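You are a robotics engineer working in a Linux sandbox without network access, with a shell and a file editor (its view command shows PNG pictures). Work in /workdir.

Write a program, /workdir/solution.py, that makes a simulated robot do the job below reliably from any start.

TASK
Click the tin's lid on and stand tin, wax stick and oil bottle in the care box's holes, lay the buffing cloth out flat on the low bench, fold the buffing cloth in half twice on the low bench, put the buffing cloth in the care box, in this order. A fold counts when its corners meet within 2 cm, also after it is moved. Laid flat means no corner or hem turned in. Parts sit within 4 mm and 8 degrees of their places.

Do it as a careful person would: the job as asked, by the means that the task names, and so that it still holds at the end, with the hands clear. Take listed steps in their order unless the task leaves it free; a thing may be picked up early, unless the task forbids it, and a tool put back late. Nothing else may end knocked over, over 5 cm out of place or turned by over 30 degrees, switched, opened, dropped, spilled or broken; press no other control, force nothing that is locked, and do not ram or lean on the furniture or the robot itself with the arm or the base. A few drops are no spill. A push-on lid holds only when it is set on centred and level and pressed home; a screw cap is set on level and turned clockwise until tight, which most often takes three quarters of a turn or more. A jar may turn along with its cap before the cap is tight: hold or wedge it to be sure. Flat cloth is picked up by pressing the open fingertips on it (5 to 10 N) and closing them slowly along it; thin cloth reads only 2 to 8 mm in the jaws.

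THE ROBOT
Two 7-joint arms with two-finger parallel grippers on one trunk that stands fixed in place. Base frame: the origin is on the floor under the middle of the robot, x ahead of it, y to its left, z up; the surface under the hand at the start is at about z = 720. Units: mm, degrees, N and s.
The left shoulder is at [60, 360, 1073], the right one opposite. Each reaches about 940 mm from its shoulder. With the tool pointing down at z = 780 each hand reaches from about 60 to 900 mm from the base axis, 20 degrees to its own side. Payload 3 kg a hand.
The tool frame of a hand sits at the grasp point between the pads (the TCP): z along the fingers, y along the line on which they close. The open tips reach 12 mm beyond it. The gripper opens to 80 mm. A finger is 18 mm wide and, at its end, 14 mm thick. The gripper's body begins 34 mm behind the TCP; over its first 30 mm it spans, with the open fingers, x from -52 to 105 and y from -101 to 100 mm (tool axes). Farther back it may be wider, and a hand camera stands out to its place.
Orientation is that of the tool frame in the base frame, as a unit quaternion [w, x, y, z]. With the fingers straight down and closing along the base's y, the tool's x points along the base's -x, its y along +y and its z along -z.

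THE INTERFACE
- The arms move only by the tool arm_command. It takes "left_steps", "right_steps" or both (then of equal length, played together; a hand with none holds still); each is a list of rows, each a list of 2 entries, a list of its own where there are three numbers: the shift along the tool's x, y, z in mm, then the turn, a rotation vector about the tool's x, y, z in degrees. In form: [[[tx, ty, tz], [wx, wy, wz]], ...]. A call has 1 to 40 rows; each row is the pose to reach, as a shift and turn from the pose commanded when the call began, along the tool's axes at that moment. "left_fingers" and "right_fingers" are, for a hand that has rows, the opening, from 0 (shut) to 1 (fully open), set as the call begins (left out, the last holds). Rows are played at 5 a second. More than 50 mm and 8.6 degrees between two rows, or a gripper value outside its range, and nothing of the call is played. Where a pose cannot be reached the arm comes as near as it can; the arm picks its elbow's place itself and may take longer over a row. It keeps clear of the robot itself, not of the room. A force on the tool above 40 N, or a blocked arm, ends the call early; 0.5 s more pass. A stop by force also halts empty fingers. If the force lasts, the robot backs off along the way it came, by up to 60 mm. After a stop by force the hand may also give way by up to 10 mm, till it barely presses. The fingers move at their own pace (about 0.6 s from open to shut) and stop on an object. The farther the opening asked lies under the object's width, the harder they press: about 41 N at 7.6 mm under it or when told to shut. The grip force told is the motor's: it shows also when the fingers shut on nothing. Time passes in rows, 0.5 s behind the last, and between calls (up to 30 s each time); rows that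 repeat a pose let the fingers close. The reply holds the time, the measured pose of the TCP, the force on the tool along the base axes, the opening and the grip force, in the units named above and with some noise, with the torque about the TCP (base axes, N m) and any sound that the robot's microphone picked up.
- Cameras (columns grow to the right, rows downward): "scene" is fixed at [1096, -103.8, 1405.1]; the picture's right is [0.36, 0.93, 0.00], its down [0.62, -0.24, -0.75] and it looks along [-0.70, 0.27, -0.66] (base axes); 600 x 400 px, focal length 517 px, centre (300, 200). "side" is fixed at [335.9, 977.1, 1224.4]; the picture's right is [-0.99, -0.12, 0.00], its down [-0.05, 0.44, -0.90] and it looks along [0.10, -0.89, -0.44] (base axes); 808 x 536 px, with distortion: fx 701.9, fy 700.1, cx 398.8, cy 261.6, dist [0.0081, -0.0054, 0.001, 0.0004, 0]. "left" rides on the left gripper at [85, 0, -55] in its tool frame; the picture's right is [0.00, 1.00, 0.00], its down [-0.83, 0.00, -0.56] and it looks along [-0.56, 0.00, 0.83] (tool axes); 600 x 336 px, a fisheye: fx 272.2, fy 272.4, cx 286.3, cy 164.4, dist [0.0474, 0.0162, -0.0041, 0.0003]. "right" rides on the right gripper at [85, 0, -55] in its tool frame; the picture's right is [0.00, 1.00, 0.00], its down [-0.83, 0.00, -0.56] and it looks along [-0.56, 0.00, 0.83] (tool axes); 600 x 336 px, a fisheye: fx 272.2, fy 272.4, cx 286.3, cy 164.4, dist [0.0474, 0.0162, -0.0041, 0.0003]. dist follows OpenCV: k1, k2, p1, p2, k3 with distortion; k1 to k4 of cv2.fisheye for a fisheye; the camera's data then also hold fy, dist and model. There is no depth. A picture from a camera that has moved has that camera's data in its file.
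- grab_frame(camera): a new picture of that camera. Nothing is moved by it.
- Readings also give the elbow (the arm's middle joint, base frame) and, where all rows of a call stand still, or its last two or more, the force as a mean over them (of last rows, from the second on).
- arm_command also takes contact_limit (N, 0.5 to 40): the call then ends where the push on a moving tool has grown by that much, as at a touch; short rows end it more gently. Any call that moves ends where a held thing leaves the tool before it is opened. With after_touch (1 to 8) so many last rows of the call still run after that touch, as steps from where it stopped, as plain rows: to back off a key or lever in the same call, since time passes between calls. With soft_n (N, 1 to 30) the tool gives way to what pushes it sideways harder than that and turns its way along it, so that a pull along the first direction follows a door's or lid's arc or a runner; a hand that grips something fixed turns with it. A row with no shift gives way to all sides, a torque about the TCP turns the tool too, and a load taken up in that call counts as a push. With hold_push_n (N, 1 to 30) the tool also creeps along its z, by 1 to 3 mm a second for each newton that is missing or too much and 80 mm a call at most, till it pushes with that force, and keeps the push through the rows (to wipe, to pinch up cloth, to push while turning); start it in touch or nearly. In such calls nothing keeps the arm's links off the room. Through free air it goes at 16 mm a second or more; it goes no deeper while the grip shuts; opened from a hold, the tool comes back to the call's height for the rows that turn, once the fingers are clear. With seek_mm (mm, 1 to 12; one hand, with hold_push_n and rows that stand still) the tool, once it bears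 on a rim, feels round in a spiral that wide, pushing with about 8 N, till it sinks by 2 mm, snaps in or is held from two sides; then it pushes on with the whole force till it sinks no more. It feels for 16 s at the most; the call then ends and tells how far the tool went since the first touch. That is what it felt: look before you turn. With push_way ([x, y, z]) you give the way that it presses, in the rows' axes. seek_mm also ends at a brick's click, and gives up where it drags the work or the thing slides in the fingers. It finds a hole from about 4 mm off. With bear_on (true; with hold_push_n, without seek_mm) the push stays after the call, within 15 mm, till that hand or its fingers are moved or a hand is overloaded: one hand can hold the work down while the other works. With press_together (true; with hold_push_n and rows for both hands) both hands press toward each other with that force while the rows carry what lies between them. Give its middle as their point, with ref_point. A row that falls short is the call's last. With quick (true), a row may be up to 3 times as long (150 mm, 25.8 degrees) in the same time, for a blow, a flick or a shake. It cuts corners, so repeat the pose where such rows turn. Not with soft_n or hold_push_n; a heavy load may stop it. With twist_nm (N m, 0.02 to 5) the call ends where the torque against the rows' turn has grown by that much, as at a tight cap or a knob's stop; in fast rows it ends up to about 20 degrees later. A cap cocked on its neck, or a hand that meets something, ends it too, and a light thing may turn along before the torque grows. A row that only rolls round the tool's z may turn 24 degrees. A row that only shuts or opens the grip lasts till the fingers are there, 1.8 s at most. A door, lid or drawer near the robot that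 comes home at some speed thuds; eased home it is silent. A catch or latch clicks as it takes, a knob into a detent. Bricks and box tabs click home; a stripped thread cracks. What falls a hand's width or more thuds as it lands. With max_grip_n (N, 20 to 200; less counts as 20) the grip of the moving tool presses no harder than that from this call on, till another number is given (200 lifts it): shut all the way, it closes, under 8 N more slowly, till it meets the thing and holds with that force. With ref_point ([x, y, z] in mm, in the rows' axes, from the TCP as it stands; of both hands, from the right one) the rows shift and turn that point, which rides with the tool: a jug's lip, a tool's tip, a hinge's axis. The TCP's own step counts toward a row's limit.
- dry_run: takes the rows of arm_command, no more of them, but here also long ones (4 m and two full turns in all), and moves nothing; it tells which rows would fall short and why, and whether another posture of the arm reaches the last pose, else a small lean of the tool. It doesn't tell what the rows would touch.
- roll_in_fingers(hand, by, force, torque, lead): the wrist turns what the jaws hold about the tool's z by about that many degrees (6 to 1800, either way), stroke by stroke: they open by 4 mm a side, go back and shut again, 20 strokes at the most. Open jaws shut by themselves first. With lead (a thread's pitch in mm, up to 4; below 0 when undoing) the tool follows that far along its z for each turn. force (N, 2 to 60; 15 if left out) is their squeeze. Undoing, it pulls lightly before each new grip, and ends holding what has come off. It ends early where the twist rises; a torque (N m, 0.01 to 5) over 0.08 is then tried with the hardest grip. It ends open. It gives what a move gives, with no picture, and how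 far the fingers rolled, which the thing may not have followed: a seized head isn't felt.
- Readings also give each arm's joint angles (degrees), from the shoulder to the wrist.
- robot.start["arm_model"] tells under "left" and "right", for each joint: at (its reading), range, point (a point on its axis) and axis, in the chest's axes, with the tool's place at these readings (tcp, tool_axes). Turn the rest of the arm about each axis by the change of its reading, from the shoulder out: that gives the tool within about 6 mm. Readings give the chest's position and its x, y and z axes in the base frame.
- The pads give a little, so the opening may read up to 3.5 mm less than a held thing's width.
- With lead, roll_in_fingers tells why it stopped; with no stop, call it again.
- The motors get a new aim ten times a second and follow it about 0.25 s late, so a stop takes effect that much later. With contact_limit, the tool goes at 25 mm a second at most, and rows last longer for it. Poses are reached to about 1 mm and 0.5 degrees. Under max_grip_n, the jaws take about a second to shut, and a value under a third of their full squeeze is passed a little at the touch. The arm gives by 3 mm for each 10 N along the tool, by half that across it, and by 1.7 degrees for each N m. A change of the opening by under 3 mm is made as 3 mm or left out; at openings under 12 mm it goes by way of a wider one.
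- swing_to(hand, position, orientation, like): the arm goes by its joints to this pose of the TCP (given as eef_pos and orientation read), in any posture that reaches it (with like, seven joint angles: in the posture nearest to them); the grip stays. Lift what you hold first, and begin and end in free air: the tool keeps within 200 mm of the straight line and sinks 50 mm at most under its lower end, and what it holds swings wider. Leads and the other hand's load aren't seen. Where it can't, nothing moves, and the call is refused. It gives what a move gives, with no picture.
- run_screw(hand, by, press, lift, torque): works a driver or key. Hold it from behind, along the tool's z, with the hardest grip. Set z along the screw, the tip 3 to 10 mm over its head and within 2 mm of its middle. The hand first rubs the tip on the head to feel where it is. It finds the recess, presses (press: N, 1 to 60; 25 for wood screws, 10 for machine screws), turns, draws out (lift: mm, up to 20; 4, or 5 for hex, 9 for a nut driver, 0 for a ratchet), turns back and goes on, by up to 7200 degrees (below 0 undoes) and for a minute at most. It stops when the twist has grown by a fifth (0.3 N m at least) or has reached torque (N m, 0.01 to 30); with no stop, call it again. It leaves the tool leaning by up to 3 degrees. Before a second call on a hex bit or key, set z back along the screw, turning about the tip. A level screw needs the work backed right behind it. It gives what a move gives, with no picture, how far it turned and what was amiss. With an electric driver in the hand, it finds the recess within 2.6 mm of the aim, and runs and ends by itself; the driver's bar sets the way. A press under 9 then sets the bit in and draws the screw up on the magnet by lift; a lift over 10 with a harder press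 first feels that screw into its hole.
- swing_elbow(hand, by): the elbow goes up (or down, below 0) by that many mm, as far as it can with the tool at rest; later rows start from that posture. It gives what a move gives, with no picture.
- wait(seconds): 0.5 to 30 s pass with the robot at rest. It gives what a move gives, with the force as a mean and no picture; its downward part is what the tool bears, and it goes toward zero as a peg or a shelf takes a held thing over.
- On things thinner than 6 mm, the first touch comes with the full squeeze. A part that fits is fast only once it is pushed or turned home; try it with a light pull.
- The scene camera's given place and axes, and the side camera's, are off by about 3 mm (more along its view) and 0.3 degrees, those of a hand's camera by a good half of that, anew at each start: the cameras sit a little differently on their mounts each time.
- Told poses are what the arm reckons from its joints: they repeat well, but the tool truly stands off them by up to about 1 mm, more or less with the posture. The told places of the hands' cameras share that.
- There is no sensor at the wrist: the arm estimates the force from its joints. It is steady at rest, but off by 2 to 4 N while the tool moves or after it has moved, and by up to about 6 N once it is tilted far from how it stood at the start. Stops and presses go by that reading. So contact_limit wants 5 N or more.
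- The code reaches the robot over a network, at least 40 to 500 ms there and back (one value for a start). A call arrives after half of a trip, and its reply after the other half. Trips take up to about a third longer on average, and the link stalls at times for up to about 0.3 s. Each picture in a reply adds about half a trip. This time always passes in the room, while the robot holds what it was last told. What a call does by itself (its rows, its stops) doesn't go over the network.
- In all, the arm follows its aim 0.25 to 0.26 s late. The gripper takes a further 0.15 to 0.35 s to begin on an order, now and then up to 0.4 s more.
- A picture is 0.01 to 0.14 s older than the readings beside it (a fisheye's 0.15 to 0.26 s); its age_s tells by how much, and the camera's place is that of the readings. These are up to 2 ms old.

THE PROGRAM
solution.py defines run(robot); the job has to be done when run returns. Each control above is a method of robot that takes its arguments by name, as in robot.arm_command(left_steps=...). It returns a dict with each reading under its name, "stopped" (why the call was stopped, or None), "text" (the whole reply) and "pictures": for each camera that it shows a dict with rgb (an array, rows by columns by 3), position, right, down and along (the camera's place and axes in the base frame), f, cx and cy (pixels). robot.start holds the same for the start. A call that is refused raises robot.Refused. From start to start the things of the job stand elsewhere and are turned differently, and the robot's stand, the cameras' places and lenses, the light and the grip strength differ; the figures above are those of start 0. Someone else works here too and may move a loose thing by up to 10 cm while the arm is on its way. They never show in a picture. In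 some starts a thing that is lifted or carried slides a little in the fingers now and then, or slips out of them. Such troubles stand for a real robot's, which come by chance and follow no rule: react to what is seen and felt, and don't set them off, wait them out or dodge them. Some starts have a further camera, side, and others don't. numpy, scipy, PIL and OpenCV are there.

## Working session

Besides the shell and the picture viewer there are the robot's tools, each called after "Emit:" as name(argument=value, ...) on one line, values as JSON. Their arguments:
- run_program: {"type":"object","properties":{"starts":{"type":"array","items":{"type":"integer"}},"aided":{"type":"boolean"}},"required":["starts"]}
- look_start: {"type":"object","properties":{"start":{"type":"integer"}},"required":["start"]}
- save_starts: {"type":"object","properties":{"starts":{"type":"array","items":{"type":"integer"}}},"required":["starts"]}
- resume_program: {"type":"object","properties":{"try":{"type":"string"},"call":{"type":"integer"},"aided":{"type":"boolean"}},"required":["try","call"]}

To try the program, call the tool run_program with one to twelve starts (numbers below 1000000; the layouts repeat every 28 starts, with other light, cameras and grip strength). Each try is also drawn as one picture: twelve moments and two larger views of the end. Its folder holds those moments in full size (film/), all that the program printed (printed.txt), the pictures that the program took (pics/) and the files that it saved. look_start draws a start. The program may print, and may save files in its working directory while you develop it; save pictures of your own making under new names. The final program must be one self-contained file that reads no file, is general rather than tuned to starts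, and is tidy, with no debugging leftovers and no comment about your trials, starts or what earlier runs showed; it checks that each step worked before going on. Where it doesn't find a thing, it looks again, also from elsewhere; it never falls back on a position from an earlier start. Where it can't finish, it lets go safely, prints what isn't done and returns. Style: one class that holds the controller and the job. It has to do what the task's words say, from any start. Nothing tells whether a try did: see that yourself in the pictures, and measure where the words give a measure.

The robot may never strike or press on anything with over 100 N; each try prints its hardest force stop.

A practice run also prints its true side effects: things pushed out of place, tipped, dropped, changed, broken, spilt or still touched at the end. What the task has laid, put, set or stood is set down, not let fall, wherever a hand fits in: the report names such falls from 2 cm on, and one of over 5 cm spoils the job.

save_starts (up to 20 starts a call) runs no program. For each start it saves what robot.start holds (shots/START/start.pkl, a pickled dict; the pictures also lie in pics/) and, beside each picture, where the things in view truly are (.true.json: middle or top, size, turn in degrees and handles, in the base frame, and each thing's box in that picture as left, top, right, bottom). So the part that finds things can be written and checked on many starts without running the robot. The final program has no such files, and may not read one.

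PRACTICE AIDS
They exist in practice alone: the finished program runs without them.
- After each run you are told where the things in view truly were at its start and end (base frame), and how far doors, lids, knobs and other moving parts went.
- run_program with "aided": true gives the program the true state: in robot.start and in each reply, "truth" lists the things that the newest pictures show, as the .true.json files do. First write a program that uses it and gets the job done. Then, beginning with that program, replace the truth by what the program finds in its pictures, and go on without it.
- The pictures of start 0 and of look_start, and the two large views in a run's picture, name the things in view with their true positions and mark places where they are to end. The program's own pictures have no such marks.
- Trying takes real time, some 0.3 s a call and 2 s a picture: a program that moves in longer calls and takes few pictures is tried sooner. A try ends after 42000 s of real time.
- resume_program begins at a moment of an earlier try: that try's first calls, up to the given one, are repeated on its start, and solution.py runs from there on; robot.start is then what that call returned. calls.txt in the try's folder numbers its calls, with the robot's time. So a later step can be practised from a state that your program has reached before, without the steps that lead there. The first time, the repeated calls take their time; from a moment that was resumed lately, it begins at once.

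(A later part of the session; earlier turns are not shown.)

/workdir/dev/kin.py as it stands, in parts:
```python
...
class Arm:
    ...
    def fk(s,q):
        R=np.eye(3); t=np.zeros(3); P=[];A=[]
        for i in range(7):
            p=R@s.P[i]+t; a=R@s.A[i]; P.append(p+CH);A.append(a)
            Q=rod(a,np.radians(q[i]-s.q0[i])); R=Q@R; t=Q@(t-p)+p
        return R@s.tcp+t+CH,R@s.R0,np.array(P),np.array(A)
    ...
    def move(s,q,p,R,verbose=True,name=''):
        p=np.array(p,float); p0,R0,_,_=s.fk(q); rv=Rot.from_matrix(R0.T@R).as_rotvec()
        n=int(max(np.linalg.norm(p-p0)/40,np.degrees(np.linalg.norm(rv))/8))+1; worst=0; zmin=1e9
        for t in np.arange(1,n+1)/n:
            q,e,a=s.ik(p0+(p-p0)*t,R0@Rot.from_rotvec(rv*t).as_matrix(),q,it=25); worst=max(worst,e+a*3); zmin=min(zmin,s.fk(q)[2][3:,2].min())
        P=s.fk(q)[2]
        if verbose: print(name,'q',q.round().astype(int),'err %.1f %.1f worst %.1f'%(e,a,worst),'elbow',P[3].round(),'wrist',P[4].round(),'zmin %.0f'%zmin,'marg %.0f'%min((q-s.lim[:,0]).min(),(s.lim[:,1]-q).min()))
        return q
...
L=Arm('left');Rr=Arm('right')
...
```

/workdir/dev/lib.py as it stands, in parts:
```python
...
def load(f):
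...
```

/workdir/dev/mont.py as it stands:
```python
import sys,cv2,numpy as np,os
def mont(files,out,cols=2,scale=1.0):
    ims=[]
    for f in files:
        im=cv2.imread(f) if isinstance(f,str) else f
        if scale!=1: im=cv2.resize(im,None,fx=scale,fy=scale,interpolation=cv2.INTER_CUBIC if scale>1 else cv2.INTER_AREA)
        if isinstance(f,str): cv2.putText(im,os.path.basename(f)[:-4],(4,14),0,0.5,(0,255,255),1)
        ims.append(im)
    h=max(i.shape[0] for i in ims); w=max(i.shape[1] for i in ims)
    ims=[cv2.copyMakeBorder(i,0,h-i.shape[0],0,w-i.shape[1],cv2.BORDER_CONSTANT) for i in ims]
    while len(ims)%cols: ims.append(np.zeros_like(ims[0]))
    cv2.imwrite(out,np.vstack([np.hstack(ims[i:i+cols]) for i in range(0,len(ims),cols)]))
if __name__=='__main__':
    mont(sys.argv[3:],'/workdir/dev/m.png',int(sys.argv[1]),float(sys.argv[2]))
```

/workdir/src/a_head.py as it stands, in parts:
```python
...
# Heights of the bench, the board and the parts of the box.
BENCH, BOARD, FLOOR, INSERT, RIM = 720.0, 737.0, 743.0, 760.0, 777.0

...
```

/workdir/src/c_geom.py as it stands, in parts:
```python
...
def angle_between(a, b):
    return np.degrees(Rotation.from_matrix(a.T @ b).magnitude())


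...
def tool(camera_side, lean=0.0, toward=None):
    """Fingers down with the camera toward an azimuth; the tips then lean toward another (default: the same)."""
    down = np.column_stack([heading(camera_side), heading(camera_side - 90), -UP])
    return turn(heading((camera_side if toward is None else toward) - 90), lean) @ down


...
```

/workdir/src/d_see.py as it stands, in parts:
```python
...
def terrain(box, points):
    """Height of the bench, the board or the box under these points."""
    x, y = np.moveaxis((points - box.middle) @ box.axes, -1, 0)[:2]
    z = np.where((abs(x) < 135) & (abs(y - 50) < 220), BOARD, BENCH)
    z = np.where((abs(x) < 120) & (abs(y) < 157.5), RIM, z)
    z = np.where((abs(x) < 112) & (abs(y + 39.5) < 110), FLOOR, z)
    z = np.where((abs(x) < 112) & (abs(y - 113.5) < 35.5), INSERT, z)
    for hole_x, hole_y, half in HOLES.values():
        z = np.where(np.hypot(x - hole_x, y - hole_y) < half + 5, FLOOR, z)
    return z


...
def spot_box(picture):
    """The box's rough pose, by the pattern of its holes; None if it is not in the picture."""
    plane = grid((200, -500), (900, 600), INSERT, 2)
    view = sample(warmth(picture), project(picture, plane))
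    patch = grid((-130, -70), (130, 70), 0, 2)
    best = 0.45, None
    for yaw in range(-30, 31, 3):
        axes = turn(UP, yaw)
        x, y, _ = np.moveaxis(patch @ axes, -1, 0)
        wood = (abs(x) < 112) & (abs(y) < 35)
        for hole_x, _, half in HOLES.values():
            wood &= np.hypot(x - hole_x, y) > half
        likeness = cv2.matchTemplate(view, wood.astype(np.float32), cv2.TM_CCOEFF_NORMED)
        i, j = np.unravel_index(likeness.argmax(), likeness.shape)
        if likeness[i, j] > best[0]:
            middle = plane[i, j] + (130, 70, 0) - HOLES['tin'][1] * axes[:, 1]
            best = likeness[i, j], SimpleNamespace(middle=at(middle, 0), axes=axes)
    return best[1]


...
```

```bash
cd /workdir; sed -i "s/^HOLES = .*/HOLES = {'tin': (-65.5, 116.0, 27.8), 'stick': (9.8, 116.0, 11.3), 'bottle': (72.0, 116.0, 19.4)}/; s/743.0, 760.0, 777.0/743.0, 761.0, 777.0/" src/a_head.py; sed -i 's/abs(y - 113.5) < 35.5/abs(y - 116) < 33.5/; s/(abs(y + 39.5) < 110)/(abs(y + 37) < 112.5)/; s/(abs(y) < 35)/(abs(y) < 33)/' src/d_see.py; grep -v "grab\|cloth" runs/007_start23/log.txt | cut -c1-190 | head -24; grep -v "grab\|cloth" runs/006_start4/log.txt | cut -c1-200 | head -22; python - <<'E'
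import pickle,numpy as np
d=pickle.load(open('/workdir/shots/0/start.pkl','rb'))
for h in ('left','right'): print(h,d['arm_model'][h]['range'],np.round(d['arm_model'][h]['point']).tolist(),np.round(d['arm_model'][h]['axis'],1).tolist())
print(d.keys())
E
```

```text
5.67710018157959 clock: 2.3
left_eef_pos: [518.1, 438.9, 1066.1]
left_orientation: [-0.001, 0.001, 1.0, 0.0]
left_contact_force: [-0.5, 0.4, -0.7]
left_torque: [-0.08, -0.25, 0.02]
left_opening: 80.0
left_grasp_force: 0.1
left_joint angles: [-9.6, -13.7, -0.2, 134.6, 0.0, 59.2, -9.8]
left_elbow: [64.9, 360.9, 1400.0]
right_eef_pos: [399.9, -350.0, 1050.1]
right_orientation: [0.001, -0.002, 1.0, -0.003]
right_contact_force: [1.2, 0.9, 0.5]
right_torque: [-0.1, 0.1, 0.02]
right_opening: 80.0
right_grasp_force: 0.1
right_joint angles: [1.0, -36.7, 0.8, 156.4, 0.2, 60.2, 1.3]
right_elbow: [-63.1, -361.2, 1376.0]
chest position: [-0.2, 0.2, 1072.9]
chest axes: [[1.0, -0.0002, 0.0], [0.0002, 1.0, 0.0], [0.0, 0.0, 1.0]]
  #1 l t=5.8 rt=9 n=10 at [ 518.   51. 1044.] err [-0.7  0.6 -0.1] 0.2 F [0.2, -0.8, 0.0] op 80.0 g 0.1 J [11, 22, 20, 93, 10, 95, 30]  
  #3 l t=8.8 rt=8 n=6 at [366. 120. 930.] err [-0.1 -0.3  0.2] 0.3 F [-1.0, -0.3, 1.0] op 80.0 g 0.0 J [15, -14, 25, 157, 10, 36, 31]  
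  #5 l t=11.7 rt=8 n=9 at [551. 120. 901.] err [-0.3 -0.4 -0.5] 0.4 F [-1.5, -0.1, -0.7] op 80.0 g 0.0 J [8, 52, 15, 71, 10, 116, 24]  
  #7 l t=15.8 rt=11 n=15 at [420. 203. 930.] err [ 0.3 -0.2 -0. ] 0.1 F [0.8, -0.4, -0.9] op 80.0 g 0.1 J [3, -13, 22, 156, 8, 36, -73]  
  #9 l t=19.5 rt=10 n=13 at [508.  32. 894.] err [-0.6 -0.9  0.3] 0.3 F [-1.9, 0.3, 0.5] op 80.0 g 0.1 J [9, 34, 25, 100, 5, 78, 31]  
var 1
  #1 l t=2.8 rt=6 n=7 at [ 529.  411. 1038.] err [-0.8  1.1  1.1] 0.3 F [-1.9, 2.1, -1.6] op 79.9 g 0.0 J [-9, 10, 5, 108, -4, 95, -4]  
  #3 l t=7.1 rt=15 n=18 at [479. 447. 740.] err [ 0.3 -2.  -0.5] 0.4 F [-0.9, 1.0, -1.2] op 50.0 g 0.0 J [-17, 27, 3, 147, -10, 7, -122]  
  #4 l t=8.5 rt=13 n=4 at [479. 448. 733.] err [ 0.2  0.5 -6.2] 0.3 F [-6.8, -1.1, 26.7] op 50.0 g 0.6 J [-17, 28, 3, 146, -10, 7, -121]  
  #5 l t=10.7 rt=22 n=2 at [479. 447. 734.] err [ 0.2 -0.2  8.5] 0.7 F [-2.7, 2.7, 9.3] op 6.8 g 25.3 J [-17, 28, 3, 146, -10, 6, -121]  
  #6 l t=15.6 rt=51 n=18 at [ 483.  361. 1399.] err [ 3.1  0.9 -0.7] 0.5 F [-2.2, 1.7, -2.9] op 5.8 g 21.1 J [-21, -15, 16, 84, 4, 110, -94]  
  #6 r t=15.6 rt=51 n=18 at [ 430.   60. 1131.] err [-0.2 -0.1  0.7] 0.1 F [-0.3, -0.1, 1.6] op 79.9 g 0.1 J [60, -14, -12, 137, 74, 25, -95]  
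  #8 l t=17.9 rt=26 n=8 at [ 480.  360. 1317.] err [ 0.  -0.2  0.1] 0.0 F [-0.1, 1.3, -3.8] op 5.8 g 21.7 J [-22, -23, 17, 105, 7, 98, -96]  
  #8 r t=17.9 rt=26 n=8 at [493. 246. 994.] err [ 0.1 -0.5 -0.2] 0.3 F [0.3, -0.9, 4.6] op 79.9 g 0.0 J [61, 30, -14, 109, 144, 59, -151]  
  #10 r t=19.3 rt=12 n=4 at [487. 358. 975.] err [ 0.3 -0.9  0.3] 0.1 F [0.9, 0.0, 6.2] op 79.9 g 0.1 J [64, 46, -10, 86, 148, 48, -150]  
  #12 r t=21.4 rt=16 n=3 at [487. 359. 976.] err [0.3 0.  0.5] 0.0 F [0.8, 0.5, 5.0] op 2.5 g 27.9 J [64, 46, -10, 86, 148, 48, -150]  
  #14 l t=24.4 rt=28 n=11 at [ 727.  537. 1091.] err [0.6 0.7 0.9] 0.3 F [-1.5, 0.4, -0.6] op 5.8 g 21.7 J [-24, 26, 12, 80, -6, 74, -102]  
  #14 r t=24.4 rt=28 n=11 at [ 726.  245. 1090.] err [ 0.1 -0.2 -0.2] 0.3 F [-0.3, -0.8, 5.0] op 2.2 g 28.0 J [57, 59, -36, 47, 68, 45, -53]  
  #15 l t=27.2 rt=21 n=11 at [ 726.  592. 1091.] err [0.1 0.7 0.8] 0.3 F [-2.0, 0.4, -2.6] op 5.8 g 21.6 J [-27, 29, 11, 75, -6, 76, -106]  
  #17 l t=31.3 rt=38 n=17 at [382. 586. 743.] err [0.5 2.2 1.2] 0.2 F [0.2, 2.0, -2.4] op 5.8 g 21.4 J [-38, 24, 1, 153, -10, 3, -118]  
  #17 r t=31.3 rt=38 n=17 at [381. 245. 742.] err [-0.4  0.1  0.2] 0.2 F [0.1, 1.1, 1.3] op 2.2 g 28.3 J [89, 55, -29, 97, 62, 31, -70]  
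  #18 l t=32.9 rt=15 n=2 at [382. 586. 743.] err [ 0.1  0.1 -0.2] 0.2 F [-0.1, 2.1, -2.9] op 79.6 g 0.1 J [-38, 24, 1, 153, -10, 3, -118]  
  #19 l t=36.6 rt=27 n=16 at [ 530.  460. 1037.] err [-0.   0.2 -0.2] 0.3 F [-2.2, 2.6, -0.9] op 79.6 g 0.1 J [-32, 12, 25, 107, -9, 96, -5]  
dist to outline [np.float64(19.1049731745428), np.float64(5.0)]
  #21 l t=41.2 rt=31 n=19 at [550. 454. 740.] err [ 0.8  0.3 -0.3] 0.2 F [-1.0, -0.5, -1.9] op 33.5 g 0.1 J [-39, 35, 22, 132, -40, 20, -112]  
  #22 l t=42.5 rt=10 n=4 at [550. 454. 733.] err [ 0.7  0.4 -6.8] 0.5 F [-3.8, 1.3, 10.3] op 33.8 g 1.1 J [-38, 36, 21, 131, -41, 19, -111]  
  #23 l t=43.9 rt=9 n=2 at [550. 455. 733.] err [0.2 0.3 3.3] 0.3 F [-1.6, 3.4, 5.9] op 2.5 g 27.7 J [-38, 36, 21, 131, -41, 19, -111]  
left [[-164.0, 164.0], [-99.0, 99.0], [-164.0, 164.0], [6.0, 174.0], [-164.0, 164.0], [-33.0, 179.0], [-209.0, 119.0]] [[60.0, 360.0, 0.0], [60.0, 360.0, 0.0], [-13.0, 349.0, 307.0], [67.0, 357.0, 326.0], [421.0, 398.0, 161.0], [421.0, 398.0, 161.0], [508.0, 408.0, 54.0]] [[0.0, 0.0, -1.0], [-0.2, 1.0, 0.0], [0.2, 0.0, -1.0], [-0.1, 1.0, 0.0], [-0.8, -0.1, 0.6], [-0.1, 1.0, -0.0], [0.0, 0.0, 1.0]]
right [[-164.0, 164.0], [-99.0, 99.0], [-164.0, 164.0], [6.0, 174.0], [-164.0, 164.0], [-33.0, 179.0], [-209.0, 119.0]] [[60.0, -360.0, 0.0], [60.0, -360.0, 0.0], [141.0, -313.0, 302.0], [206.0, -268.0, 277.0], [522.0, -49.0, 198.0], [522.0, -49.0, 198.0], [594.0, 1.0, 91.0]] [[0.0, 0.0, 1.0], [-0.5, 0.9, 0.0], [0.3, 0.1, 1.0], [-0.6, 0.8, 0.0], [0.7, 0.5, -0.4], [-0.6, 0.8, 0.0], [0.0, 0.0, -1.0]]
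dict_keys(['stopped', 'text', 'clock', 'left_eef_pos', 'left_orientation', 'left_contact_force', 'left_torque', 'left_opening', 'left_grasp_force', 'left_joint angles', 'left_elbow', 'right_eef_pos', 'right_orientation', 'right_contact_force', 'right_torque', 'right_opening', 'right_grasp_force', 'right_joint angles', 'right_elbow', 'chest position', 'chest axes', 'pictures', 'arm_model'])
```

```bash
cd /workdir; cat > dev/k3.py <<'E'
exec(open('/workdir/dev/lib.py').read())
from kin import L,Rr
def run(arm,q,seq):
    o=''
    for p,R in seq:
        q=arm.move(q,p,R,verbose=False); p0,R0,P,_=arm.fk(q); e=np.linalg.norm(p0-p)+3*angle_between(R0,R)
        m=np.minimum(q-arm.lim[:,0],arm.lim[:,1]-q)
    return f'e{e:.0f} m{m.min():.0f}(J{m.argmin()+1}) zw{P[4:,2].min():.0f}',q
for spot in ((745,20),(745,170),(695,20),(695,170)):
    for phi in (0,20,40,60,90,120):
        o=f'{spot} {phi}: '
        q=L.move(L.q0,at(spot,900),tool(90),verbose=False); q=L.move(q,at(spot,900),tool(phi),verbose=False)
        a,q1=run(L,q,[(at(spot,735),tool(phi,-25))]); b,q2=run(L,q1,[(at(spot,830),tool(phi,0)),(at(spot,830),tool(phi,65)),(at(spot,768),tool(phi,65))])
        print(o,'pick',a,' place',b,q2.round().astype(int))
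E
python dev/k3.py
```

```text
(745, 20) 0:  pick e50 m18(J2) zw834  place e0 m5(J2) zw810 [ 78  94 -67  94  -7 -18 -84]
(745, 20) 20:  pick e34 m16(J2) zw831  place e0 m29(J2) zw810 [ 64  70 -43  83 -67  23 -45]
(745, 20) 40:  pick e11 m15(J2) zw827  place e0 m31(J2) zw810 [ 50  68 -20  70 -62  54 -52]
(745, 20) 60:  pick e0 m22(J2) zw826  place e0 m10(J2) zw810 [ 43  89 -10  30 -53  85 -62]
(745, 20) 90:  pick e0 m30(J2) zw826  place e88 m4(J2) zw833 [ 48  95 -51  19   2 102 -58]
(745, 20) 120:  pick e0 m35(J2) zw826  place e159 m8(J2) zw846 [ 41  91 -32  16   0 112 -37]
(745, 170) 0:  pick e5 m12(J2) zw827  place e251 m0(J2) zw892 [  22   99    7    6  -51   37 -131]
(745, 170) 20:  pick e0 m20(J2) zw826  place e0 m44(J2) zw810 [  43   55  -26   97 -112   31  -20]
(745, 170) 40:  pick e0 m27(J2) zw826  place e0 m43(J2) zw810 [ 42  56 -21  92 -82  44 -38]
(745, 170) 60:  pick e0 m33(J2) zw826  place e0 m37(J2) zw810 [ 39  62 -16  79 -62  62 -46]
(745, 170) 90:  pick e0 m38(J2) zw826  place e10 m7(J2) zw814 [ 44  92 -47  32  -7  95 -61]
(745, 170) 120:  pick e0 m42(J2) zw826  place e91 m12(J2) zw830 [ 39  87 -40  33   2 109 -46]
(695, 20) 0:  pick e8 m16(J2) zw827  place e0 m2(J2) zw810 [ 87  97 -71 105 -16 -21 -69]
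(695, 20) 20:  pick e0 m20(J2) zw826  place e0 m45(J2) zw810 [ 47  54 -14  93 -96  43 -35]
(695, 20) 40:  pick e0 m27(J2) zw826  place e0 m39(J2) zw810 [ 47  60 -10  82 -73  59 -44]
(695, 20) 60:  pick e0 m32(J2) zw826  place e0 m28(J2) zw810 [ 47  71  -8  61 -56  79 -49]
(695, 20) 90:  pick e0 m37(J2) zw826  place e53 m6(J2) zw826 [ 55  93 -52  30   3 101 -57]
(695, 20) 120:  pick e0 m41(J2) zw826  place e126 m10(J2) zw837 [ 44  89 -30  23   1 118 -35]
(695, 170) 0:  pick e0 m32(J2) zw826  place e0 m11(J5) zw810 [  20   43    0  112 -153   42  -12]
(695, 170) 20:  pick e0 m34(J2) zw826  place e0 m48(J5) zw810 [  45   48  -23  108 -116   36  -16]
(695, 170) 40:  pick e0 m38(J2) zw826  place e0 m48(J2) zw810 [ 45  51 -20 103 -86  46 -32]
(695, 170) 60:  pick e0 m41(J2) zw826  place e0 m43(J2) zw810 [ 43  56 -15  91 -64  62 -40]
(695, 170) 90:  pick e0 m45(J2) zw826  place e0 m27(J2) zw810 [ 38  72 -12  59 -40  91 -45]
(695, 170) 120:  pick e0 m41(J6) zw826  place e50 m5(J2) zw823 [ 34  94 -39  17   0 119 -43]
```

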